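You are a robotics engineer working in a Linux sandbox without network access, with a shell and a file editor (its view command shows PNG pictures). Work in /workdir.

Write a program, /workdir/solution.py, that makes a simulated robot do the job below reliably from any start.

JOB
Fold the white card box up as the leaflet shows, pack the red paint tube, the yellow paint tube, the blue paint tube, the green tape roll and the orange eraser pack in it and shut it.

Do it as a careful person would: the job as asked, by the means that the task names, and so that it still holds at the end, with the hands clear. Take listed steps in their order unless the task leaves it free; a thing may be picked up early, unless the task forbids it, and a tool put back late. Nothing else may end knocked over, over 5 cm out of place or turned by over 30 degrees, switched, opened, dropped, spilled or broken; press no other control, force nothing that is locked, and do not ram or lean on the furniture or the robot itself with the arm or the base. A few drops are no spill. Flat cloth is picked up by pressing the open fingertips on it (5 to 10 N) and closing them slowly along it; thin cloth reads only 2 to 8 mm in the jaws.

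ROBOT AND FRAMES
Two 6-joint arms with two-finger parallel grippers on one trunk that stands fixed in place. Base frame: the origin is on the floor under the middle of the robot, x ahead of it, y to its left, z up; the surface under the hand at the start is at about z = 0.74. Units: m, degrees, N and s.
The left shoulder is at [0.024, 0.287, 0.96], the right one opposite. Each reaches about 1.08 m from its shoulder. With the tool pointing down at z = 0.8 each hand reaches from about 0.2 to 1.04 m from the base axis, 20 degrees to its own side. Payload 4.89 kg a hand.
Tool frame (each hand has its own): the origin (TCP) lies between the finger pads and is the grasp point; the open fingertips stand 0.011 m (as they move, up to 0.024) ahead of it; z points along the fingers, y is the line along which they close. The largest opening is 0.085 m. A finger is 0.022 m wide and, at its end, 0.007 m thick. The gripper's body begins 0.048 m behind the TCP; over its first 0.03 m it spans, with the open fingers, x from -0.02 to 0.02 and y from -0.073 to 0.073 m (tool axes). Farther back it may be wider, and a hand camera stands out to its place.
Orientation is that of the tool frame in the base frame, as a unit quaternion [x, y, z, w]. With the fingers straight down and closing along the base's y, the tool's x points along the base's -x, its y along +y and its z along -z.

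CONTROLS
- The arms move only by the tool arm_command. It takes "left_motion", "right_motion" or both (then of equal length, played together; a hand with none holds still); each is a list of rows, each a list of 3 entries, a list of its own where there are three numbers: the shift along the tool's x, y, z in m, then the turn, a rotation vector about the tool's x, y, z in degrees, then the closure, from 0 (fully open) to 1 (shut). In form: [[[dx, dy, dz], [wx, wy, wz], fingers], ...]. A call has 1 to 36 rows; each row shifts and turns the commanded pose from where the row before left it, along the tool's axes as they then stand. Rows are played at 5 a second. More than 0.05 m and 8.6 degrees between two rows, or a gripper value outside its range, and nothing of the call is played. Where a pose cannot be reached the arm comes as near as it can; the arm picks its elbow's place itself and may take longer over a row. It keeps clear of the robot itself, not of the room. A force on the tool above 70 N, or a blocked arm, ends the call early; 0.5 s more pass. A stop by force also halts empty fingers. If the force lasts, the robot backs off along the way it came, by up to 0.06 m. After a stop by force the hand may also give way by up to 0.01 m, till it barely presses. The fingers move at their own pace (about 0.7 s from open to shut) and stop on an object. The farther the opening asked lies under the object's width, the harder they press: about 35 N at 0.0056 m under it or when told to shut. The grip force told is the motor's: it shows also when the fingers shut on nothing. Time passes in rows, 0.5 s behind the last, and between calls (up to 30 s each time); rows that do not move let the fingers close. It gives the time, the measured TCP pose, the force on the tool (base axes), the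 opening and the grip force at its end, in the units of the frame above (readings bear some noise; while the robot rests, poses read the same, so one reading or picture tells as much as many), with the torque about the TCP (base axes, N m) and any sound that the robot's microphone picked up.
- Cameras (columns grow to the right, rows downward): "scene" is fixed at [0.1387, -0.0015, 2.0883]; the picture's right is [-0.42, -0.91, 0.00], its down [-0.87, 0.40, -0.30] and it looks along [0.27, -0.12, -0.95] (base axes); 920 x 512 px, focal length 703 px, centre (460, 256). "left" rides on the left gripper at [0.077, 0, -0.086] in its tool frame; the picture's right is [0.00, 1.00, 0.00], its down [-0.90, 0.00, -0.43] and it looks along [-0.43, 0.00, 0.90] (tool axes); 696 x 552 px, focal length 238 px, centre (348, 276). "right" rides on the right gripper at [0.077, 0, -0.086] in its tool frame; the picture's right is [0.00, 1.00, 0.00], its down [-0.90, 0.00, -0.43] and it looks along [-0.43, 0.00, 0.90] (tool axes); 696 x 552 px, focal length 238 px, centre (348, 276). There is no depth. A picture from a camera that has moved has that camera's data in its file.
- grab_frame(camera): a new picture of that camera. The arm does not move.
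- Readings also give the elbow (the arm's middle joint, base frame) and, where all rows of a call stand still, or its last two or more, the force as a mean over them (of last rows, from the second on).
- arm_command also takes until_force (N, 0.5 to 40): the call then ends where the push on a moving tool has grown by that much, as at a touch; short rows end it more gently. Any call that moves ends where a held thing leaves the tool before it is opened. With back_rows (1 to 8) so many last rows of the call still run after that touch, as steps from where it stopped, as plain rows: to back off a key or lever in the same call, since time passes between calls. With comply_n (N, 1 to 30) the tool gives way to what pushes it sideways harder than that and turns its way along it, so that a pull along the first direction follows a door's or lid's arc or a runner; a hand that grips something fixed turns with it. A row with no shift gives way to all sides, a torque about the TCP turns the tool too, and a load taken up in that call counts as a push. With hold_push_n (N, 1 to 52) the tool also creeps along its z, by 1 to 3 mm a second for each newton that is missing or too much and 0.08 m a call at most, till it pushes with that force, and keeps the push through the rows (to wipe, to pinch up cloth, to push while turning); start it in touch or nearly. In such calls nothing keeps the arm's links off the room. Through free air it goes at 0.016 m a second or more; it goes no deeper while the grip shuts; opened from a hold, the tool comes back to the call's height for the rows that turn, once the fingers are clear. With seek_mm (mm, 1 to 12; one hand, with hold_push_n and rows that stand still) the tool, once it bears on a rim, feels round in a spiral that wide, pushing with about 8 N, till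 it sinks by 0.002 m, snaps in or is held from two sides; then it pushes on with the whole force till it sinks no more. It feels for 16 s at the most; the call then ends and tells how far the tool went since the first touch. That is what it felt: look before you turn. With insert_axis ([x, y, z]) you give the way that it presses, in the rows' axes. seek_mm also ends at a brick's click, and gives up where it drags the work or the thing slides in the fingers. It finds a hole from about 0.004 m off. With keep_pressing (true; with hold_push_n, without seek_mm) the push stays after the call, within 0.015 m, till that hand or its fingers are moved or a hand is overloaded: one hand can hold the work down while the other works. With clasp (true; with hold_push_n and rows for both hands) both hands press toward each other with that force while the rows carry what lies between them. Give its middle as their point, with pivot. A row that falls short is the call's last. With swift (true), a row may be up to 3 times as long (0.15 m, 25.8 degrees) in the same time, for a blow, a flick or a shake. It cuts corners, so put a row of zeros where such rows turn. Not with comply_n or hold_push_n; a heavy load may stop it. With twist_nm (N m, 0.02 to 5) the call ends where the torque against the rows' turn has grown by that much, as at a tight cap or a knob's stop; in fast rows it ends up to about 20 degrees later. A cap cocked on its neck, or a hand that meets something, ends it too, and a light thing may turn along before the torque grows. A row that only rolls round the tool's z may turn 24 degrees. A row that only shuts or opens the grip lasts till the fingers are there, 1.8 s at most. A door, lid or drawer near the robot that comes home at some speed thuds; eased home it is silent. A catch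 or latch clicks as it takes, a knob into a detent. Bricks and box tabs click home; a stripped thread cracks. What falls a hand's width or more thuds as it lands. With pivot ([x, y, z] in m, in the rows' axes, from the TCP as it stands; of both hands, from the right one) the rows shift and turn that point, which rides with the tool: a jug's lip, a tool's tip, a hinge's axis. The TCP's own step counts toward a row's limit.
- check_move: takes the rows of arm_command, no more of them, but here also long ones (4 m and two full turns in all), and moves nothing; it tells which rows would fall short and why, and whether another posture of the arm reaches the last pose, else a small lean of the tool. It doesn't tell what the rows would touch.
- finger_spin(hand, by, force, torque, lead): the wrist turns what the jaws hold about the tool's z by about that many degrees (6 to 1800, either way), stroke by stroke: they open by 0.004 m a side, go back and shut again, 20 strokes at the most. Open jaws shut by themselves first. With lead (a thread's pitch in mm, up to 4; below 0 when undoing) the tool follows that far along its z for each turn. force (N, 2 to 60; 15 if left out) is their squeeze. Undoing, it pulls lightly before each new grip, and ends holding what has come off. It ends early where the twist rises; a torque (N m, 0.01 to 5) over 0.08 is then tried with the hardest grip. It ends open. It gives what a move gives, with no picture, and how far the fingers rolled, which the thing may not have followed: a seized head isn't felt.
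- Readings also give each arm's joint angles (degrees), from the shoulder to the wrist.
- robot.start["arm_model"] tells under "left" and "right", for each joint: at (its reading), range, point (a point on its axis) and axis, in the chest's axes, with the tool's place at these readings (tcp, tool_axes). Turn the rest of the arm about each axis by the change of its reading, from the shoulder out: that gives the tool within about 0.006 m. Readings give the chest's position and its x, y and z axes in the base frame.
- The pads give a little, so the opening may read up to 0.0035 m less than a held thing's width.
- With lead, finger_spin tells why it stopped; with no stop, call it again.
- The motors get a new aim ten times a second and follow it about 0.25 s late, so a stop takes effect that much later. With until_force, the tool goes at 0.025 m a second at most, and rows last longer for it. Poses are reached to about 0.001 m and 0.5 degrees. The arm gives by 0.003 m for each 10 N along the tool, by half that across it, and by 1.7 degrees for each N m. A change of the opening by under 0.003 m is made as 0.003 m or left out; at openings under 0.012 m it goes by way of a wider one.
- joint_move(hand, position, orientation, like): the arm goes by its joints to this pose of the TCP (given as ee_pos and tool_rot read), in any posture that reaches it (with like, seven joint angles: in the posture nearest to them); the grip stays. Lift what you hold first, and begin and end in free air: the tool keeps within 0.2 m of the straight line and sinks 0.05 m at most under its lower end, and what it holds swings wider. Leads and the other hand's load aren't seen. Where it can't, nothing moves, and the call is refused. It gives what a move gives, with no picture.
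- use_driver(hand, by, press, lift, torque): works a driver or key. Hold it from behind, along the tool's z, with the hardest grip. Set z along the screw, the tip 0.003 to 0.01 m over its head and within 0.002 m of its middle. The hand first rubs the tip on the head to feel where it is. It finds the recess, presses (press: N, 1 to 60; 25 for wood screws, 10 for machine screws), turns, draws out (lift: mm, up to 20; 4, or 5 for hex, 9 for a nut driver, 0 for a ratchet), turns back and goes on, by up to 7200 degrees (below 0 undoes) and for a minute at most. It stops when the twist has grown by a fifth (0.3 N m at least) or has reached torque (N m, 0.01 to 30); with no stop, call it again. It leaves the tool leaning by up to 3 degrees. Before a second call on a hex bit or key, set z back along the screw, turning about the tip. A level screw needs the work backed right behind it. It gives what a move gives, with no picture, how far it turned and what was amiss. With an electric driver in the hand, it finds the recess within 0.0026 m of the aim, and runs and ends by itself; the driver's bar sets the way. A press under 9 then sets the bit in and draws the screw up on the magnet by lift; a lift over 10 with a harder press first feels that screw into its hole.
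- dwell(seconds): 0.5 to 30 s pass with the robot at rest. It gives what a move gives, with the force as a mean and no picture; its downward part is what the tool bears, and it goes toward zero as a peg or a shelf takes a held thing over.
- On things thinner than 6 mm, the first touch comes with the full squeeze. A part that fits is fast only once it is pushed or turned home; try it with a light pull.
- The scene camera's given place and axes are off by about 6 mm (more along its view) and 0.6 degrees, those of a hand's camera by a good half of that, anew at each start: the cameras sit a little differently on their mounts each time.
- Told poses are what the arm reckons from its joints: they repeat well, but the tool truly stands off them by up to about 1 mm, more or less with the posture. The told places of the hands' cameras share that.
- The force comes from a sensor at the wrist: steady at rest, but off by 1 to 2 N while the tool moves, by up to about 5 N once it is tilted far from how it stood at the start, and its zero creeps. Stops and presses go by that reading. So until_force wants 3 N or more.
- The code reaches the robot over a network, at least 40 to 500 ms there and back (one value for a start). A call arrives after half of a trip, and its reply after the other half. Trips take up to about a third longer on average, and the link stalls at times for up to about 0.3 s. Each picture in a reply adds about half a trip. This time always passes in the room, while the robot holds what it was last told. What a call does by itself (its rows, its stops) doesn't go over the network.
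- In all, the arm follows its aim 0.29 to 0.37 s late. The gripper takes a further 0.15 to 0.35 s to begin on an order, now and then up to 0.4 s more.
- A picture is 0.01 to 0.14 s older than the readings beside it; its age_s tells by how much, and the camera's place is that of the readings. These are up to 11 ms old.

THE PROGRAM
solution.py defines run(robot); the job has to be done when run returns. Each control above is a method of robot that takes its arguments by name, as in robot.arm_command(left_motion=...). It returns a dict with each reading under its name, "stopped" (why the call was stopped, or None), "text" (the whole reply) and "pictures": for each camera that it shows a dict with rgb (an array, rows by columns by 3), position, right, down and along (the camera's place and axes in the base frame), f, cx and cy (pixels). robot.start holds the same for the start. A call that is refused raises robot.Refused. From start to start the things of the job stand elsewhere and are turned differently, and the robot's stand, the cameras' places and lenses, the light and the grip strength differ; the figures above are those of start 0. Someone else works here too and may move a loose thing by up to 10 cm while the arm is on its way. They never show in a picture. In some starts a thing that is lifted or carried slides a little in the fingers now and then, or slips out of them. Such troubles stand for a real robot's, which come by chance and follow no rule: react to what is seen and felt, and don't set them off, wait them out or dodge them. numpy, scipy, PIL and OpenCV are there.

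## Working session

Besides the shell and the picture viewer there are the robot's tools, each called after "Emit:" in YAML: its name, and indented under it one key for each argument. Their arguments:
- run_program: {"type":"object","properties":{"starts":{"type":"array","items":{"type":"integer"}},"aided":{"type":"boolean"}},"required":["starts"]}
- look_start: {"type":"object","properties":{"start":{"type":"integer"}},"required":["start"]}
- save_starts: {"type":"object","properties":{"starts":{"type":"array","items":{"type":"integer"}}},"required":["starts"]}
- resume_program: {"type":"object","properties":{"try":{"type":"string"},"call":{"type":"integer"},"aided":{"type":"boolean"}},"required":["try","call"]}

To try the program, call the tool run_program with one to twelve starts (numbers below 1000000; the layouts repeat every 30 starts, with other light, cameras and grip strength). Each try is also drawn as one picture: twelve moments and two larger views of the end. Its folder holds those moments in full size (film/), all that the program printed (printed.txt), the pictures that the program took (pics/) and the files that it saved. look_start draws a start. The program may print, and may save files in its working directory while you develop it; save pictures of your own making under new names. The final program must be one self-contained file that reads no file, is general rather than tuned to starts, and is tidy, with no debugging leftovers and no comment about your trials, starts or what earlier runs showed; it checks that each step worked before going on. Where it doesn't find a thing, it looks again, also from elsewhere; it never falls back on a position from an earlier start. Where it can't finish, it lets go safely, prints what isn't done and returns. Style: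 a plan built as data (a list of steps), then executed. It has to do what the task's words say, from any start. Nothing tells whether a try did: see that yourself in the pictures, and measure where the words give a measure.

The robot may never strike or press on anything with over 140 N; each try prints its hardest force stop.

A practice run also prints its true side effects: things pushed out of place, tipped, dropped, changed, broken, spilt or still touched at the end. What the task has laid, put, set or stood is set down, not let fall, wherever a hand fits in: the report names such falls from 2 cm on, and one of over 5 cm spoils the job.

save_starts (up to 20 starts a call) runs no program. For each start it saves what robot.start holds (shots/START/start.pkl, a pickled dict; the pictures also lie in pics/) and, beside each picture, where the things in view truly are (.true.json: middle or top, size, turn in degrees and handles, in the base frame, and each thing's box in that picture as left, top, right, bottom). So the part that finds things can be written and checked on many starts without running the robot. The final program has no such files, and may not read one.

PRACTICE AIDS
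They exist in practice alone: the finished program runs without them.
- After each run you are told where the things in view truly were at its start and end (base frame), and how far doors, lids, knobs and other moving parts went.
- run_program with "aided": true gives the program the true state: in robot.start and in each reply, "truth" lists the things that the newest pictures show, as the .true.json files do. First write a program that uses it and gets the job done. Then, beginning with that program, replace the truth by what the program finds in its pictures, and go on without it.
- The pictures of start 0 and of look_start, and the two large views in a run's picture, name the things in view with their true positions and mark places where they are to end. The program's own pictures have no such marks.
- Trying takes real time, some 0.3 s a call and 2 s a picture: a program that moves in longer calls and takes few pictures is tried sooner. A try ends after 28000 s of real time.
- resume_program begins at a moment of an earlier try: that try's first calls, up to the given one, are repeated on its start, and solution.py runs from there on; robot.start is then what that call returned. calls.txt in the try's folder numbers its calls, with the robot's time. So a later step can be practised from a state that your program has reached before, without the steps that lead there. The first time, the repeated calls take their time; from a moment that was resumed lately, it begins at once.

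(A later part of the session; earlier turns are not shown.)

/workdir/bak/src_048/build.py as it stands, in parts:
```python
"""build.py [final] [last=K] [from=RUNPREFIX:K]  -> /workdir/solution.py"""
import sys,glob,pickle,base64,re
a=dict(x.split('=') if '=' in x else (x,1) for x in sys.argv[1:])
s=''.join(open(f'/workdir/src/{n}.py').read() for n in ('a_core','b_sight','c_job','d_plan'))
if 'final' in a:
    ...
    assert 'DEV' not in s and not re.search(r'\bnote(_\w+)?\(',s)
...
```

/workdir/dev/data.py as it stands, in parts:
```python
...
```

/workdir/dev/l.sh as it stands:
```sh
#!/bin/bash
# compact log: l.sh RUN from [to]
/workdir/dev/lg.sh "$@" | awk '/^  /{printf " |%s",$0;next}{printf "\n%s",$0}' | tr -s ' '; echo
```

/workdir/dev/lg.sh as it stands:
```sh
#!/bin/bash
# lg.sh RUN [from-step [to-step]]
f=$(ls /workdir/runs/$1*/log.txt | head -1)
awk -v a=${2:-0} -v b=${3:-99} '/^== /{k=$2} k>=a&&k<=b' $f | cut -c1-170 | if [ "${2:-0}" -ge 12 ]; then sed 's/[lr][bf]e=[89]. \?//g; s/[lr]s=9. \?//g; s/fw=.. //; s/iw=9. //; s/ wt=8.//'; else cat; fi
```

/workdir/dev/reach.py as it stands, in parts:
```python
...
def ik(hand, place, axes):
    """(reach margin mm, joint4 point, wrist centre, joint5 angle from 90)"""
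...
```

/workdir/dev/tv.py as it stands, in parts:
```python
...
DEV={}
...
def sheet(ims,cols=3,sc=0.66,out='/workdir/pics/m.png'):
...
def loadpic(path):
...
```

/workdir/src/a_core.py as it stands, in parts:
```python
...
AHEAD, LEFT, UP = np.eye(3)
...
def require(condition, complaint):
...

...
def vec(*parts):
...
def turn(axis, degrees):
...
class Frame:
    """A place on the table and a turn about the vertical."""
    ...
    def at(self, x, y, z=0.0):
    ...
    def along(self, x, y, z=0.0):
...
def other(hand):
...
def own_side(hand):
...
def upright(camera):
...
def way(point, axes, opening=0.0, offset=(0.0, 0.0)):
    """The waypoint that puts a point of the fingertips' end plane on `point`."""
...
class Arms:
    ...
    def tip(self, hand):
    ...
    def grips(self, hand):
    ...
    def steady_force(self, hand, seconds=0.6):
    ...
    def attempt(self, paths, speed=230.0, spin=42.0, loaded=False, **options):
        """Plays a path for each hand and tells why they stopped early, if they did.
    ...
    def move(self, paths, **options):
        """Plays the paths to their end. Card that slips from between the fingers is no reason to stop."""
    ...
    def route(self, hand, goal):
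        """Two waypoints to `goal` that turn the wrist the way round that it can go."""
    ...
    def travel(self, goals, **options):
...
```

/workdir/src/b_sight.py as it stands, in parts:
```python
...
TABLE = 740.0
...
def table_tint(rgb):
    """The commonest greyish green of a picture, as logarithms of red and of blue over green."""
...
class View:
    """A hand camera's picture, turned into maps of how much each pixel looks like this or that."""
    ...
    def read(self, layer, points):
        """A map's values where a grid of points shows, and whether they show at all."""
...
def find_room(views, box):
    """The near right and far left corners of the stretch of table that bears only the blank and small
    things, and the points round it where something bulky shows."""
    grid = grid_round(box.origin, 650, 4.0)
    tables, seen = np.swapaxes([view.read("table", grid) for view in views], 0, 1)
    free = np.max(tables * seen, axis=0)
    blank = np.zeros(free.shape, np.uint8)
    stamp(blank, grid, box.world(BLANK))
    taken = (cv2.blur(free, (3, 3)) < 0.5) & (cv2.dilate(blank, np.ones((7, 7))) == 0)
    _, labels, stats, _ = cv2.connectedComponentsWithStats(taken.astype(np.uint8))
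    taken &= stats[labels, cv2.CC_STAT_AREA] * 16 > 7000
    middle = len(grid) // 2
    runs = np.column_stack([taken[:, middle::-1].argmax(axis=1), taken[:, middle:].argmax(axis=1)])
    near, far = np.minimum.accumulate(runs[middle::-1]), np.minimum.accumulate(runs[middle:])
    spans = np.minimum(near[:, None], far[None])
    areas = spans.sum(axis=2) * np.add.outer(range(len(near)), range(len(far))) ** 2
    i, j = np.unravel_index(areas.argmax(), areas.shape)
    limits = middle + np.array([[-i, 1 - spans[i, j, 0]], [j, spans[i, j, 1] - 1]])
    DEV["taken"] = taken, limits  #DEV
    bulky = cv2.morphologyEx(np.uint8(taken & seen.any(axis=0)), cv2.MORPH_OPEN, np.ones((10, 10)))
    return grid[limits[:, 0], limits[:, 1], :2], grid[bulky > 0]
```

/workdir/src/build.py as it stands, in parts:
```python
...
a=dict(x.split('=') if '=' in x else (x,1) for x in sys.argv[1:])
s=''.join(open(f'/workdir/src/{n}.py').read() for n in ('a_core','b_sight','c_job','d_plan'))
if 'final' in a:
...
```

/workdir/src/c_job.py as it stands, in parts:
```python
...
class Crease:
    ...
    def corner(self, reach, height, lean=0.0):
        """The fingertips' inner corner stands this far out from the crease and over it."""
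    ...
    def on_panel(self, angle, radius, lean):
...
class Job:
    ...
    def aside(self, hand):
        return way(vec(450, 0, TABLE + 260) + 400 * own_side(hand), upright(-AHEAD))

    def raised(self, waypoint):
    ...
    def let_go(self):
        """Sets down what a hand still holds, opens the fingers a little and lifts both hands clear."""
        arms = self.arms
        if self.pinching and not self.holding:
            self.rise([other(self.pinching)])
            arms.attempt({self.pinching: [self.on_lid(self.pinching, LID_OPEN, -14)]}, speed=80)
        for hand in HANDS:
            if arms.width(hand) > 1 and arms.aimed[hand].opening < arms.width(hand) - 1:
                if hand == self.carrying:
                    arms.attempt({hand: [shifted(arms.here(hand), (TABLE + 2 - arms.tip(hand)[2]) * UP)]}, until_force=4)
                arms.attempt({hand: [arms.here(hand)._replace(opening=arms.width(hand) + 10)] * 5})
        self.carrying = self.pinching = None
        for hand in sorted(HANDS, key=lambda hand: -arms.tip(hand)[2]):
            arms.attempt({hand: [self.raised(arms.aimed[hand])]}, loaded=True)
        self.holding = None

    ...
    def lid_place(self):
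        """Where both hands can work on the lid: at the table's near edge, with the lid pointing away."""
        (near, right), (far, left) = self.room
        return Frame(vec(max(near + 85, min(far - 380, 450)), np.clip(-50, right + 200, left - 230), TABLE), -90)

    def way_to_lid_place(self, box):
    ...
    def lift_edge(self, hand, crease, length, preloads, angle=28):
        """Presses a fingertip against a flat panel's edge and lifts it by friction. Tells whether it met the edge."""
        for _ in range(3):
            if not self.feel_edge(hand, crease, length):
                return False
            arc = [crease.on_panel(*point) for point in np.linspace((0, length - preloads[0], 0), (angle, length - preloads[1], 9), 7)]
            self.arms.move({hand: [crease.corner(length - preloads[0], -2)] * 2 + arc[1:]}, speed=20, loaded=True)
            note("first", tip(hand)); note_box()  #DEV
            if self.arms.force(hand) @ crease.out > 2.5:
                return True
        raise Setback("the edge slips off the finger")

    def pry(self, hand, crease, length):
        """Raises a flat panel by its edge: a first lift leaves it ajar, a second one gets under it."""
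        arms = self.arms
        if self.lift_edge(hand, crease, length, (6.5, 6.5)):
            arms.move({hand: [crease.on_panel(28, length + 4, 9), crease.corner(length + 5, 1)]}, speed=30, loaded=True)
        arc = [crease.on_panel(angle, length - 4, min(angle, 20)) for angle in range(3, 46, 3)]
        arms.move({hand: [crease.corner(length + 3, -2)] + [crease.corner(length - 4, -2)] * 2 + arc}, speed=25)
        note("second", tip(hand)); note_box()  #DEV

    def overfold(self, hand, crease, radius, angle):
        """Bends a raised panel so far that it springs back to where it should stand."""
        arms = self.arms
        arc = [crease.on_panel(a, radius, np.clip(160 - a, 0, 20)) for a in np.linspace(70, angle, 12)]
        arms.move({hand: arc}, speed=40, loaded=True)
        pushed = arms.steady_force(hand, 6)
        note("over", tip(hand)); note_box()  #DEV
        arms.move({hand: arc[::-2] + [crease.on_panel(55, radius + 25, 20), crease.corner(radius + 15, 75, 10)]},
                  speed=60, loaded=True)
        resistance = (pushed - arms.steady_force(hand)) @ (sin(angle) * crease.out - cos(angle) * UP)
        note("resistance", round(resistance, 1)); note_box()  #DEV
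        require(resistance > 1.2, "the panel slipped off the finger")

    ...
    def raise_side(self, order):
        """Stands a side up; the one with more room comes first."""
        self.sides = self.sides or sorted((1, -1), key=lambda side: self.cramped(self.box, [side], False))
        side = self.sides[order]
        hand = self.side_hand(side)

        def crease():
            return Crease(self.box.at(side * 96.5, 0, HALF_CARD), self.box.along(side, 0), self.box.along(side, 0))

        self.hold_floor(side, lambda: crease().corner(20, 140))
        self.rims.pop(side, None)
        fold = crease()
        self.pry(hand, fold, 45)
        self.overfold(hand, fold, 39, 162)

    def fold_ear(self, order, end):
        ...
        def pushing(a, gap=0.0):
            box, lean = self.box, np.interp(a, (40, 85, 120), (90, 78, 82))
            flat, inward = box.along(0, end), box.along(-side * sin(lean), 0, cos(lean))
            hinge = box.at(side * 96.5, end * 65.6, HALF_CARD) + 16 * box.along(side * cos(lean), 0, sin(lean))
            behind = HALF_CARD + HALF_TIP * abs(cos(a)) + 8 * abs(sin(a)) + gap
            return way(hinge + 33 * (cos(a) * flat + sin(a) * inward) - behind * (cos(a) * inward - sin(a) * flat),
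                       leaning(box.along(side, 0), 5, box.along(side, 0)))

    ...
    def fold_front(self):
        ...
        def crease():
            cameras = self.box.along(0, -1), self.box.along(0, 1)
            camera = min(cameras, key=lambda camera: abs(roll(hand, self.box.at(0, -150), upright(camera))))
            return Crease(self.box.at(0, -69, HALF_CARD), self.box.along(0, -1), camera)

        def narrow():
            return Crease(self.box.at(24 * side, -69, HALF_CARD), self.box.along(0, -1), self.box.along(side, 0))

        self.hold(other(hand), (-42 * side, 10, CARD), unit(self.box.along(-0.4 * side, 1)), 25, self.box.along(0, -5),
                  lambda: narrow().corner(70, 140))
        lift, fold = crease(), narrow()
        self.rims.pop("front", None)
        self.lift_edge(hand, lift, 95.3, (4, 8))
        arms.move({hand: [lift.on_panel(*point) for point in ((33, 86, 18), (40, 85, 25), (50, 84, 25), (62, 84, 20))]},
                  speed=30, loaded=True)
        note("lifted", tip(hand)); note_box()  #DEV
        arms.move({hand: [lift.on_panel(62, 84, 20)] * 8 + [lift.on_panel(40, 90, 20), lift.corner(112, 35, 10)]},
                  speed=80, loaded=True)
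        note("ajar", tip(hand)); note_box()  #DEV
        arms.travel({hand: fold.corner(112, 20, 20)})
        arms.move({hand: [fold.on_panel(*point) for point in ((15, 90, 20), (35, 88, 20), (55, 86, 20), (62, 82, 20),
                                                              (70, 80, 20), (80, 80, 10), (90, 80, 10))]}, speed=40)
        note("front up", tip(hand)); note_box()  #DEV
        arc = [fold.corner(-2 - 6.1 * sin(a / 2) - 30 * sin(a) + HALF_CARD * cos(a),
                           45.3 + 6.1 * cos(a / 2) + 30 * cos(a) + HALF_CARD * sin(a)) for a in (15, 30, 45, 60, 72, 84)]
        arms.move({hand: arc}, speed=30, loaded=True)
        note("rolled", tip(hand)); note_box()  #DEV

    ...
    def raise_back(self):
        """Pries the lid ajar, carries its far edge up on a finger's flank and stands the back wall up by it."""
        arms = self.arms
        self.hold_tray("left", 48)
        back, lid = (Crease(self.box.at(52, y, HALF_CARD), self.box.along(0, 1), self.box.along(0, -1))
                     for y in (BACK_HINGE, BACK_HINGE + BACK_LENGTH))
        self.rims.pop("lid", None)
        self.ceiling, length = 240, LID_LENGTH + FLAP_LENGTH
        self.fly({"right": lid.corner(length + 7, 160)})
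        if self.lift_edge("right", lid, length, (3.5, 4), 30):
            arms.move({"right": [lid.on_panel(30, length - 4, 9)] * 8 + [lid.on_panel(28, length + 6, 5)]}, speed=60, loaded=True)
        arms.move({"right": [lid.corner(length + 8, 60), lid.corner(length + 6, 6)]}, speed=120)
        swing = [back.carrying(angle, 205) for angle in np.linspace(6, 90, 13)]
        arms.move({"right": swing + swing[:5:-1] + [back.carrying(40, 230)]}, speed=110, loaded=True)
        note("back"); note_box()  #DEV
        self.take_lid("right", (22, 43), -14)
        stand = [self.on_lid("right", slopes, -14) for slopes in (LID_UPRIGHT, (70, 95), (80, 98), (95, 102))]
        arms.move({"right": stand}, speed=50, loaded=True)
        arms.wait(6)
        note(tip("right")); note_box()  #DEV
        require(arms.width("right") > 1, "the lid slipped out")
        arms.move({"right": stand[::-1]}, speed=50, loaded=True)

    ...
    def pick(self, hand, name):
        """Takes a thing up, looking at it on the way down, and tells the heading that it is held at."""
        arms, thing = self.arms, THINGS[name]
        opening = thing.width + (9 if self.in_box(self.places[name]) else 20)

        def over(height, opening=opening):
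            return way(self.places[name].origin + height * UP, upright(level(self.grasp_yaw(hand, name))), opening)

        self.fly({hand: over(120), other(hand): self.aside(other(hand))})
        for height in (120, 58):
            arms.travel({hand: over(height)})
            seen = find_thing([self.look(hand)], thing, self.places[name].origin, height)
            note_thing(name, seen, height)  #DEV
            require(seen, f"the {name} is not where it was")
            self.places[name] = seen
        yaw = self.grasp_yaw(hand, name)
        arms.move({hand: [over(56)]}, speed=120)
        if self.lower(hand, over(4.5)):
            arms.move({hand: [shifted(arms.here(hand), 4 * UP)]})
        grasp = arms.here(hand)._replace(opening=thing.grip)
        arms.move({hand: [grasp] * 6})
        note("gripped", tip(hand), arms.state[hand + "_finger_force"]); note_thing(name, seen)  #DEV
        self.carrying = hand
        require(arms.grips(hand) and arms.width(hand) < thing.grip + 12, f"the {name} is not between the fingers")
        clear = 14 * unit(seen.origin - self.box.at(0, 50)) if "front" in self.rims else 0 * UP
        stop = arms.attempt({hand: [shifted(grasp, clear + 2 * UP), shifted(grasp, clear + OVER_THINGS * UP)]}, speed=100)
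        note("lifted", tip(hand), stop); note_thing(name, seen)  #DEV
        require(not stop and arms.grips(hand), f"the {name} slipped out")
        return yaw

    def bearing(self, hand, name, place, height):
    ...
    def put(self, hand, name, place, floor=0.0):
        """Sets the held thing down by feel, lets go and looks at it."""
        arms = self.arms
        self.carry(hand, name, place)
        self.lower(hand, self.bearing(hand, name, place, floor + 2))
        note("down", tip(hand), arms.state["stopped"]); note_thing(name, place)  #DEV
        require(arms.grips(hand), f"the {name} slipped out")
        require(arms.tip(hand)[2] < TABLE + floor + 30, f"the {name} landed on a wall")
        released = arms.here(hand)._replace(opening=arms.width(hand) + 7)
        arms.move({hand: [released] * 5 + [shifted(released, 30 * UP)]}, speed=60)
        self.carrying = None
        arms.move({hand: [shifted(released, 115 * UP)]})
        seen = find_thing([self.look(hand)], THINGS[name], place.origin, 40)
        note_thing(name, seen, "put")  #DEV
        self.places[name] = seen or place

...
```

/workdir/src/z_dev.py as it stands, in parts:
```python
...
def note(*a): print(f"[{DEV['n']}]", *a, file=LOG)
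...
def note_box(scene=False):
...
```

```bash
cd /workdir; dev/l.sh 060_start10 0 3 | cut -c1-260 | grep -v mount; dev/l.sh 060_start0 11 11 | cut -c1-220 | head -8; dev/l.sh 060_start0 0 0;  dev/l.sh 060_start0 5 5 | cut -c1-150
```

```text
== 0 find the blank @call 0 t=0
[10] room [ 395.7 -258.8 783.7 489.2] | true (-3.1 -1.1 0.4) 
== 1 set up the left camera @call 10 t=12
== 2 set up the right camera @call 19 t=26
== 3 clear the way for folding @call 28 t=40 | red (660.7 313.2 292.0) 0.29 true (-0.6 0.6 1.0) z0 tilt0 | yel (527.7 365.2 238.0) 0.36 true (-1.7 -0.7 0.0) z0 tilt0 | blu (757.7 455.2 272.0) 0.49 true (-1.7 1.3 0.0) z0 tilt0 | gre (633.7 -92.8 0.0) 0.85 true 
[43] gripped l tip(-148.5 126.8 3.2) e(0.3 -0.1 1.8) F(-0.1 -1.3 4.7) w24.4 9.2 | red (661.7 312.2 294.0) 0.58 true (-1.5 1.0 4.0) z0 tilt0
[44] lifted l tip(-161.9 132.9 35.6) e(-0.5 -0.4 -1.8) F(-0.1 0.6 -0.2) w24.4 None | red (661.7 312.2 294.0) 0.58 true (-13.1 9.4 3.0) z32 tilt0
[45] carried l tip(-201.8 129.0 35.9) e(-0.2 0.1 -0.2) F(-0.3 0.6 0.0) w24.4 None | red (652.7 364.2 474.0) 0.58 true (1.5 -1.0 -177.0) z33 tilt0
[46] !! stopped in row 11 (left hand): the force on the tool changed by as much as was asked; the commanded pose now lies on the row's line, as far along as t 
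[46] down l tip(-201.6 129.1 3.0) e(0.0 0.0 0.0) F(-0.2 0.6 0.6) w24.4 stopped in row 11 (left hand): the force on the tool changed by as much as was asked; the commanded | red (652.7 364.2 474.0) 0.58 true (1.5 -1.0 -177.0) z0 tilt0 | red put (653.7 364.2 298
[60] gripped l tip(-229.0 5.0 1.3) e(0.2 -0.0 0.2) F(-0.6 0.2 1.2) w24.9 7.9 | yel (525.7 364.2 236.0) 0.48 true (-3.6 0.3 2.0) z0 tilt0
[61] lifted l tip(-242.8 3.2 37.3) e(0.0 0.9 0.2) F(0.0 0.5 -0.3) w24.9 None | yel (525.7 364.2 236.0) 0.48 true (-11.6 -11.1 2.0) z36 tilt0
[62] carried l tip(-240.2 8.0 35.9) e(0.2 -0.2 -0.3) F(-0.4 0.1 0.5) w24.9 None | yel (526.7 376.2 236.0) 0.48 true (-3.0 -0.5 3.0) z34 tilt0
[63] down l tip(-240.4 8.6 2.6) e(0.1 0.2 0.4) F(0.0 0.6 0.1) w24.9 None | yel (526.7 376.2 236.0) 0.48 true (-3.6 0.3 2.0) z1 tilt0 | yel put (526.7 377.2 236.0) 0.44 true (-2.7 0.9 2.0) z0 tilt0 | gre 120 (633.7 -89.8 0.0) 0.94 true (0.3 -0.2 0.0) z0 tilt0 |
[77] gripped l tip(237.9 12.0 0.7) e(-0.2 -0.6 1.0) F(-0.8 0.1 3.2) w47.5 17.8 | gre (632.7 -89.8 0.0) 0.89 true (1.3 -0.2 0.0) z0 tilt0
[78] lifted l tip(251.8 10.0 34.7) e(-0.1 -0.3 -1.0) F(-0.1 0.3 0.1) w47.5 None | gre (632.7 -89.8 0.0) 0.89 true (2.3 -14.2 0.0) z34 tilt0
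[79] !! stopped in row 6 (left hand): the held thing left the tool; the commanded pose is now the measured one 
[79] carried l tip(97.1 -7.3 35.0) e(0.0 0.0 0.0) F(0.3 0.4 0.5) w42.9 stopped in row 6 (left hand): the held thing left the tool; the commanded pose is now the measured | gre (454.7 421.2 148.2) 0.89 true (-384.6 315.0 0.0) z0 tilt0
[79] FAILED the green tape roll slipped out | red (652.7 365.2 298.0) 0.42 true (-0.5 0.6 -1.0) z0 tilt0 | yel (527.7 377.2 238.0) 0.40 true (-2.2 0.2 0.0) z0 tilt0 | blu (756.7 455.2 272.0) 0.51 true (-1.7 2.3 0.0) z0 tilt0 | gre (615.7 -50.8 0.0) 0.81 true (
[96] gripped l tip(192.9 2.3 0.4) e(-0.1 0.1 0.5) F(0.4 0.6 2.3) w46.9 17.6 | gre (613.7 -47.8 0.0) 0.91 true (2.3 -1.2 0.0) z0 tilt0
[97] lifted l tip(206.5 -1.4 35.9) e(0.1 -0.1 0.0) F(-0.1 0.3 -0.2) w46.9 None | gre (613.7 -47.8 0.0) 0.91 true (1.3 -15.2 0.0) z35 tilt0
[98] carried l tip(-300.3 -52.2 36.5) e(-0.4 0.1 -0.1) F(0.3 0.4 0.4) w46.9 None | gre (454.7 421.2 150.4) 0.91 true (-1.2 -0.4 0.0) z36 tilt0
[99] down l tip(-299.5 -52.3 2.3) e(0.3 -0.1 -0.3) F(0.4 0.6 0.9) w46.9 None | gre (454.7 421.2 150.4) 0.91 true (-1.7 0.4 0.0) z2 tilt0 | gre put (455.7 421.2 0.0) 0.94 true (0.3 -1.2 0.0) z0 tilt0 | ora 120 (503.7 -91.8 98.0) 0.90 true (-0.1 0.7 -1.0) z0 til
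[113] gripped r tip(212.3 -113.9 1.0) e(0.0 0.1 0.1) F(0.5 -0.0 0.5) w35.6 17.6 | ora (503.7 -91.8 98.0) 0.88 true (0.7 -0.4 0.0) z0 tilt0
[114] lifted r tip(222.7 -122.9 36.9) e(-0.4 -0.3 -0.0) F(0.3 0.0 -0.7) w35.6 None | ora (503.7 -91.8 98.0) 0.88 true (-11.3 7.4 0.0) z36 tilt1
[115] !! right hand out of reach, approached as far as the arm can: row 13 (row 13: the arm would meet the other arm; short by 0.004 m and 0.0 degrees)
[115] carried r tip(-185.9 -86.9 38.0) e(0.0 0.0 0.0) F(0.7 0.3 -0.5) w35.6 out of reach | ora (439.7 337.2 278.0) 0.88 true (34.6 0.5 1.0) z37 tilt1
[115] FAILED the orange eraser pack slipped out
[119] !! right hand out of reach, approached as far as the arm can: row 2 (row 2: the arm would meet the other arm; short by 0.028 m and 0.0 degrees)
[120] !! right hand out of reach, approached as far as the arm can: row 1 (row 1: the arm would meet the other arm; short by 0.031 m and 0.0 degrees)
[120] FAILED a move was stopped: out of reach
[122] !! right hand out of reach, approached as far as the arm can: row 1 (row 1: the arm would meet the other arm; short by 0.031 m and 0.0 degrees)
[123] !! right hand out of reach, approached as far as the arm can: row 1 (row 1: the arm would meet the other arm; short by 0.031 m and 0.0 degrees)
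[123] FAILED a move was stopped: out of reach
[125] !! right hand out of reach, approached as far as the arm can: row 1 (row 1: the arm would meet the other arm; short by 0.031 m and 0.0 degrees)

== 11 fold and lock the front wall @call 156 t=292
[160] sight n59/63 eig15 bare0.00 bloat-0.53 rms0.31 | true (-0.7 -0.6 -0.2) lbe=93 lfe=90 ls=83 rbe=94 rfe=90
[163] hold right r tip(-37.8 0.7 6.7) e(-0.9 -0.2 11.0) F(1.4 6.0 28.5) w0.0
[165] sight n46/64 eig12 bare0.00 bloat-0.53 rms0.25 | true (-0.8 -0.5 -0.1) lbe=93 lfe=90 ls=83 rbe=94 rfe=90 rs=83
[166] !! left hand out of reach, approached as far as the arm can: row 9 (row 9: joint 3 at its end (1 is at the shoulder); short by 0.007 m and 8.0 degrees)
[166] FAILED a move was stopped: out of reach
[171] sight n8/60 eig0 bare0.00 bloat0.49 rms1.77

== 0 find the blank @call 0 t=0
[5] room [ 296.3 -452. 840.3 -124. ] | true (-1.8 1.0 -0.2) 

== 5 make room for the other folds @call 89 t=150
[93] sight n75/79 eig14 bare0.00 bloat0.02 rms0.15 | true (-0.4 -1.9 0.8) lbe=-37 lfe=-37 ls=92
[96] pinch r tip(-95.5 -1.0 30.1) e(0.1 -1.0 0.2) F(-0.1 -0.2 -1.0) w2.9
[100] sight n74/79 eig14 bare0.00 bloat0.22 rms0.22 | true (-1.3 -1.2 0.1) lbe=-37 lfe=-37 ls=90
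```

```bash
cd /workdir; cat dev/tv.py | head -50; cat dev/reach.py; ls runs/060_start0/pics | head -6; for s in 8 21 13 16; do dev/l.sh 060_start$s 0 0 | grep room; done
```

```text
import sys,time; sys.path.insert(0,'/workdir/dev')
from data import *
DEV={}
exec(open('/workdir/src/a_core.py').read()+open('/workdir/src/b_sight.py').read())
np.set_printoptions(precision=1,suppress=True,linewidth=170)
def tf(t): return Frame([t['centre'][0]*1000,t['centre'][1]*1000,740],t['yaw'])
def err(a,b,sym=360):
    if a is None: return None
    return np.r_[b.local(a.origin)[:2], wrap((a.yaw-b.yaw)*360/sym)*sym/360 if sym else 0]
def mk(v,mount=None,tint=None): return View(v['pic'],v['width'],table_tint(v['pic']['rgb']) if tint is None else tint,np.zeros(6) if mount is None else mount)
def sheet(ims,cols=3,sc=0.66,out='/workdir/pics/m.png'):
    from PIL import Image
    ims=[np.dstack([np.clip(i*255,0,255).astype(np.uint8)]*3) if i.ndim==2 else i for i in ims]
    ims=[cv2.resize(i,None,fx=sc,fy=sc,interpolation=cv2.INTER_AREA if sc<1 else cv2.INTER_CUBIC) for i in ims]
    while len(ims)%cols: ims.append(np.zeros_like(ims[0]))
    Image.fromarray(np.vstack([np.hstack(ims[i:i+cols]) for i in range(0,len(ims),cols)])).save(out)
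def draw(v,rgb,rims,box,reach=3):
    im=(rgb*(0.5+0.5*v.seen[...,None])).astype(np.uint8).copy()
    for p in v.pixels(box.world(rim_points(v,rims,box)[0])): cv2.circle(im,tuple(np.int32(np.clip(p,-99,999)+.5)),1,(255,0,0),-1)
    for p in find_edges(v,rims,box,reach)[2]: cv2.circle(im,tuple(np.int32(p+.5)),0,(0,0,255),-1)
    return im
def loadpic(path):
    from PIL import Image
    c=json.load(open(path[:-4]+'.json')); c['rgb']=np.array(Image.open(path).convert('RGB')); return c
import numpy as np
def ik(hand, place, axes):
    """(reach margin mm, joint4 point, wrist centre, joint5 angle from 90)"""
    s = 1 if hand == 'right' else -1
    base = np.array([60., -420. * s, 960.]); z = axes[:, 2]
    W = place - 242 * z; d = W - base; r = np.hypot(*d[:2])
    q1 = np.arctan2(d[1], d[0]) - s * np.arcsin(134 / r)
    u = np.array([np.cos(q1), np.sin(q1), 0]); v = np.array([-np.sin(q1), np.cos(q1), 0])
    a5 = np.cross(z, v); a5 /= np.linalg.norm(a5)
    P = W - 100 * a5; e = P - base
    return 816.5 - np.hypot(e @ u, e[2]), P, W, np.degrees(np.arcsin(z @ v))
000_left.json
000_left.png
000_right.json
000_right.png
000_scene.json
000_scene.png
[5] room [ 353.5 -351.6 869.5 384.4] | true (0.5 -1.4 0.0) 
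[5] room [ 305.9 -305.7 837.9 434.3] | true (-0.0 2.8 0.5) 
[5] room [ 353.6 -301.1 897.6 434.9] | true (-0.9 -2.7 0.1) 
[5] room [ 450.7 -361.7 954.7 378.3] | true (0.6 -4.7 -0.0) 
```

```bash
cd /workdir; ls runs/060_start0/pics/*.png | head -8; cat > /tmp/r0.py <<'E'
from tv import *
import glob
P=sorted(glob.glob('/workdir/runs/060_start0/pics/*.png'))
P=[p for p in P if not p.split('/')[-1].startswith('000')][:2]; print(P)
pics=[loadpic(p) for p in P]
views=[View(c,0,table_tint(c['rgb']),np.zeros(6)) for c in pics]
box=Frame((572,-122,740),109)
room,cl=find_room(views,box); print(room)
taken,lim=DEV['taken']
im=np.dstack([taken*255]*3).astype(np.uint8)[::-1,::-1]
im=cv2.resize(im,(696,552),interpolation=cv2.INTER_NEAREST)
sheet([pics[0]['rgb'],pics[1]['rgb'],im],3,0.62)
E
cd dev; PYTHONPATH=/workdir/dev python3 /tmp/r0.py
```

```text
runs/060_start0/pics/000_left.png
runs/060_start0/pics/000_right.png
runs/060_start0/pics/000_scene.png
runs/060_start0/pics/003_left.png
runs/060_start0/pics/006_right.png
runs/060_start0/pics/009_left.png
runs/060_start0/pics/013_left.png
runs/060_start0/pics/017_left.pngTraceback (most recent call last):
  File "/tmp/r0.py", line 1, in <module>
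    from tv import *
  File "/workdir/dev/tv.py", line 4, in <module>
    exec(open('/workdir/src/a_core.py').read()+open('/workdir/src/b_sight.py').read())
    ~~~~^^^^^^^^^^^^^^^^^^^^^^^^^^^^^^^^^^^^^^^^^^^^^^^^^^^^^^^^^^^^^^^^^^^^^^^^^^^^^^
  File "<string>", line 8, in <module>
ModuleNotFoundError: No module named 'cv2'
```

View /workdir/pics/m.png

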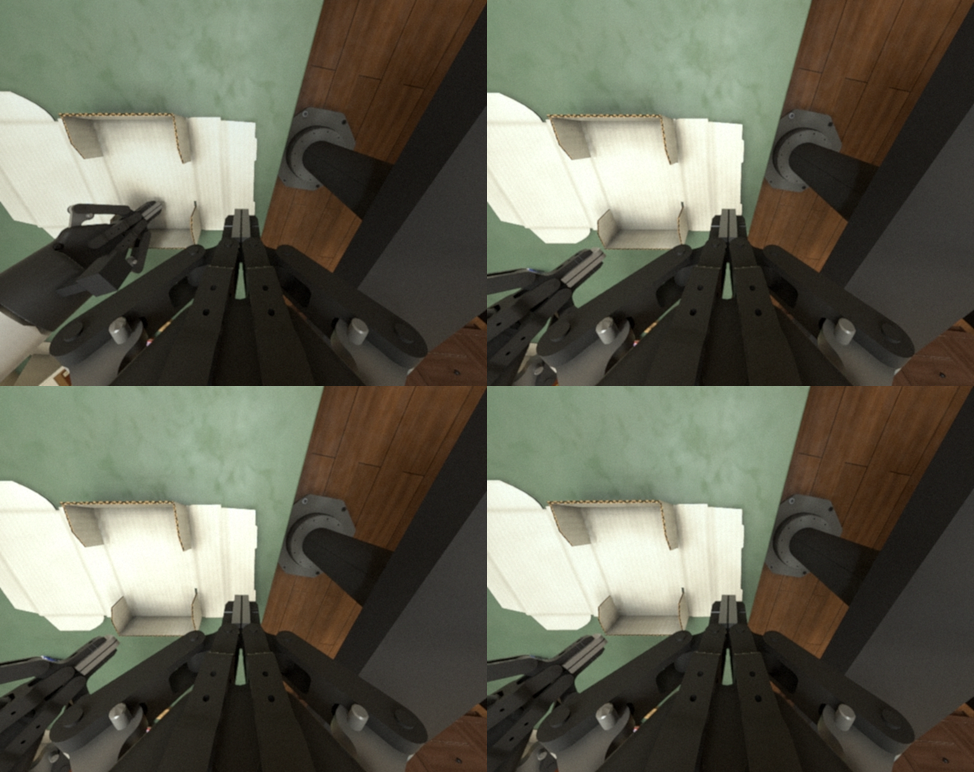

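```bash
cd /workdir/dev; PYTHONPATH=/workdir/dev:$PYTHONPATH python3 /tmp/r0.py
```

```text
['/workdir/runs/060_start0/pics/003_left.png', '/workdir/runs/060_start0/pics/006_right.png']
[[ 296. -450.]
 [ 840. -126.]]
```

View /workdir/pics/m.png

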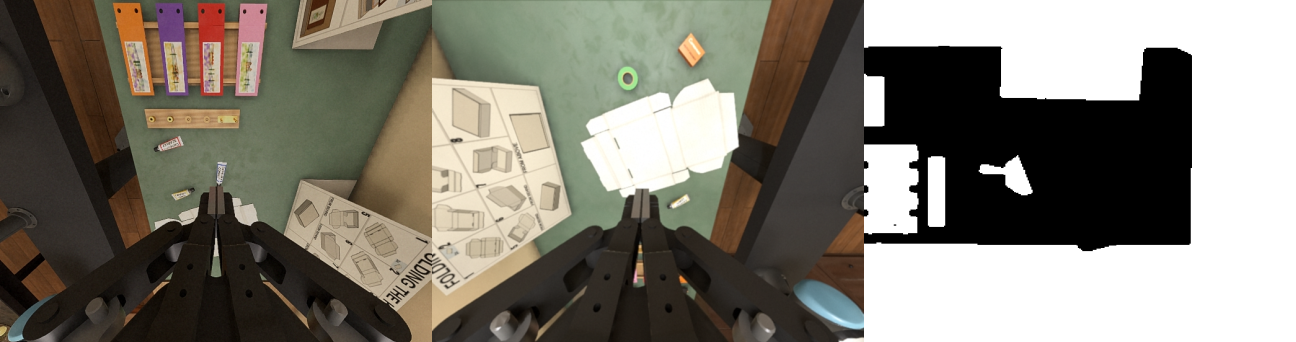

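```bash
cd /workdir; cat > dev/ed.py <<'E'
class F:
    def __init__(s, n): s.p = f'/workdir/src/{n}.py'; s.s = open(s.p).read()
    def rep(s, a, b):
        assert s.s.count(a) == 1, (s.s.count(a), a)
        s.s = s.s.replace(a, b); open(s.p, 'w').write(s.s)
    def between(s, a, b, new):
        i = s.s.index(a); j = s.s.index(b, i); s.s = s.s[:i] + new + s.s[j:]; open(s.p, 'w').write(s.s)
A, B, C, D, Z = (F(n) for n in ('a_core', 'b_sight', 'c_job', 'd_plan', 'z_dev'))
E
cd dev; python3 - <<'E'
from ed import *
B.rep('''    _, labels, stats, _ = cv2.connectedComponentsWithStats(taken.astype(np.uint8))
    taken &= stats[labels, cv2.CC_STAT_AREA] * 16 > 7000
''','''    _, labels = cv2.connectedComponents(taken.astype(np.uint8))
    taken &= np.bincount(labels.ravel(), seen.any(axis=0).ravel())[labels] * 16 > 8000
''')
C.rep('self.overfold(hand, fold, 39, 162)','self.overfold(hand, fold, 39, 156)')
C.rep('np.interp(a, (40, 85, 120), (90, 78, 82))','np.interp(a, (40, 105, 135), (88, 76, 82))')
C.rep('HALF_CARD) + 16 * box.along','HALF_CARD) + 13 * box.along')
C.rep('''+ arc[1:]}, speed=20, loaded=True)''','''+ arc[1:] + arc[-1:] * 6},
                           speed=20, loaded=True)''')
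C.between('    def pry(','    def overfold(','''    def pry(self, hand, crease, length, preloads, sag=0.0):
        """Raises a flat panel by its edge: a first lift leaves it ajar, a second one gets under it.

        A panel with creases of its own comes short by `sag` on the way."""
        arms = self.arms
        if self.lift_edge(hand, crease, length, preloads):
            arms.move({hand: [crease.on_panel(28, length + 4, 9), crease.corner(length + 5, 1)]}, speed=30, loaded=True)
        arc = [crease.on_panel(angle, length - 4 - sag * angle / 45, min(angle, 20)) for angle in range(3, 46, 3)]
        arms.move({hand: [crease.corner(length + 3, -2)] + [crease.corner(length - 4, -2)] * 2 + arc}, speed=25)
        note("second", tip(hand)); note_box()  #DEV

''')
C.rep('self.pry(hand, fold, 45)','self.pry(hand, fold, 45, (6.5, 6.5))')
C.rep('[lid.on_panel(30, length - 4, 9)] * 8 +','[lid.on_panel(30, length - 4, 9)] * 2 +')
C.rep('narrow().corner(70, 140)','narrow().corner(25, 160)')
C.between('        self.lift_edge(hand, lift, 95.3','        arms.travel({hand: fold.corner(112','''        self.pry(hand, lift, 95.3, (4, 8), 7)
        arms.move({hand: [lift.on_panel(62, 83, 20)]}, speed=30, loaded=True)
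        pushed = arms.steady_force(hand, 1.5)
        note("lifted", tip(hand)); note_box()  #DEV
        arms.move({hand: [lift.on_panel(40, 90, 20), lift.corner(112, 35, 10)]}, speed=80, loaded=True)
        resistance = (pushed - arms.steady_force(hand)) @ lift.out
        note("ajar", round(resistance, 1)); note_box()  #DEV
        require(resistance > 1, "the front wall slipped off the finger")
''')
C.rep('way(vec(450, 0, TABLE + 260) + 400 * own_side(hand), upright(-AHEAD))','way(vec(400, 0, TABLE + 260) + 500 * own_side(hand), upright(-AHEAD))')
C.rep('''            arms.attempt({hand: [self.raised(arms.aimed[hand])]}, loaded=True)
''','''            if arms.attempt({hand: [self.raised(arms.aimed[hand])]}, loaded=True):
                arms.attempt({other(hand): [self.raised(arms.aimed[other(hand)])]
                              + arms.route(other(hand), self.aside(other(hand)))}, loaded=True)
                arms.attempt({hand: [self.raised(arms.aimed[hand])]}, loaded=True)
''')
C.rep('''        return Frame(vec(max(near + 85, min(far - 380, 450)), np.clip(-50, right + 200, left - 230), TABLE), -90)
''','''        x = max(near + 85, min(far - 380, 450))
        y = np.clip((right + left) / 2 - 30, -70, np.interp(x, (500, 580), (60, -20)))
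        return Frame(vec(x, np.clip(y, right + 200, left - 230), TABLE), -90)
''')
C.rep('''        require(not stop and arms.grips(hand), f"the {name} slipped out")

    def put''','''        require(arms.grips(hand), f"the {name} slipped out")
        require(not stop, f"a move was stopped: {stop}")

    def put''')
E
PYTHONPATH=/workdir/dev:$PYTHONPATH python3 /tmp/r0.py; python3 - <<'E'
import numpy as np
from reach import ik
exec(open('/workdir/src/a_core.py').read())
for x,y in ((450,60),(500,60),(540,20),(580,-20),(580,-70),(580,60)):
    b=Frame((x,y,740),-90); out=b.along(0,1); r=[]
    for yy,z,lean in ((296,160,0),(296,0,0),(270,82,9),(290,20,0),(250,110,10)):
        ax=turn(np.cross(UP,out),lean)@upright(-out); w=way(b.at(52,yy,z),ax); r.append(round(ik('right',w.place,w.axes)[0]))
    print(x,y,r)
E
cd ..; python3 src/build.py
```

```text
['/workdir/runs/060_start0/pics/003_left.png', '/workdir/runs/060_start0/pics/006_right.png']
[[ 296. -450.]
 [ 840. -126.]]
450 60 [89, 118, 91, 121, 98]
500 60 [48, 74, 48, 78, 55]
540 20 [32, 58, 32, 62, 39]
580 -20 [13, 38, 12, 42, 20]
580 -70 [31, 57, 30, 61, 38]
580 60 [-21, 4, -22, 8, -14]
```

```bash
cd /workdir/dev; python3 - <<'E'
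from ed import *
B.rep('''    middle = len(grid) // 2
''','''    taken[:, [0, -1]] = True
    middle = len(grid) // 2
''')
E
PYTHONPATH=/workdir/dev:$PYTHONPATH python3 /tmp/r0.py; cd ..; python3 src/build.py
```

```text
['/workdir/runs/060_start0/pics/003_left.png', '/workdir/runs/060_start0/pics/006_right.png']
[[ 300. -454.]
 [ 840.  282.]]
```

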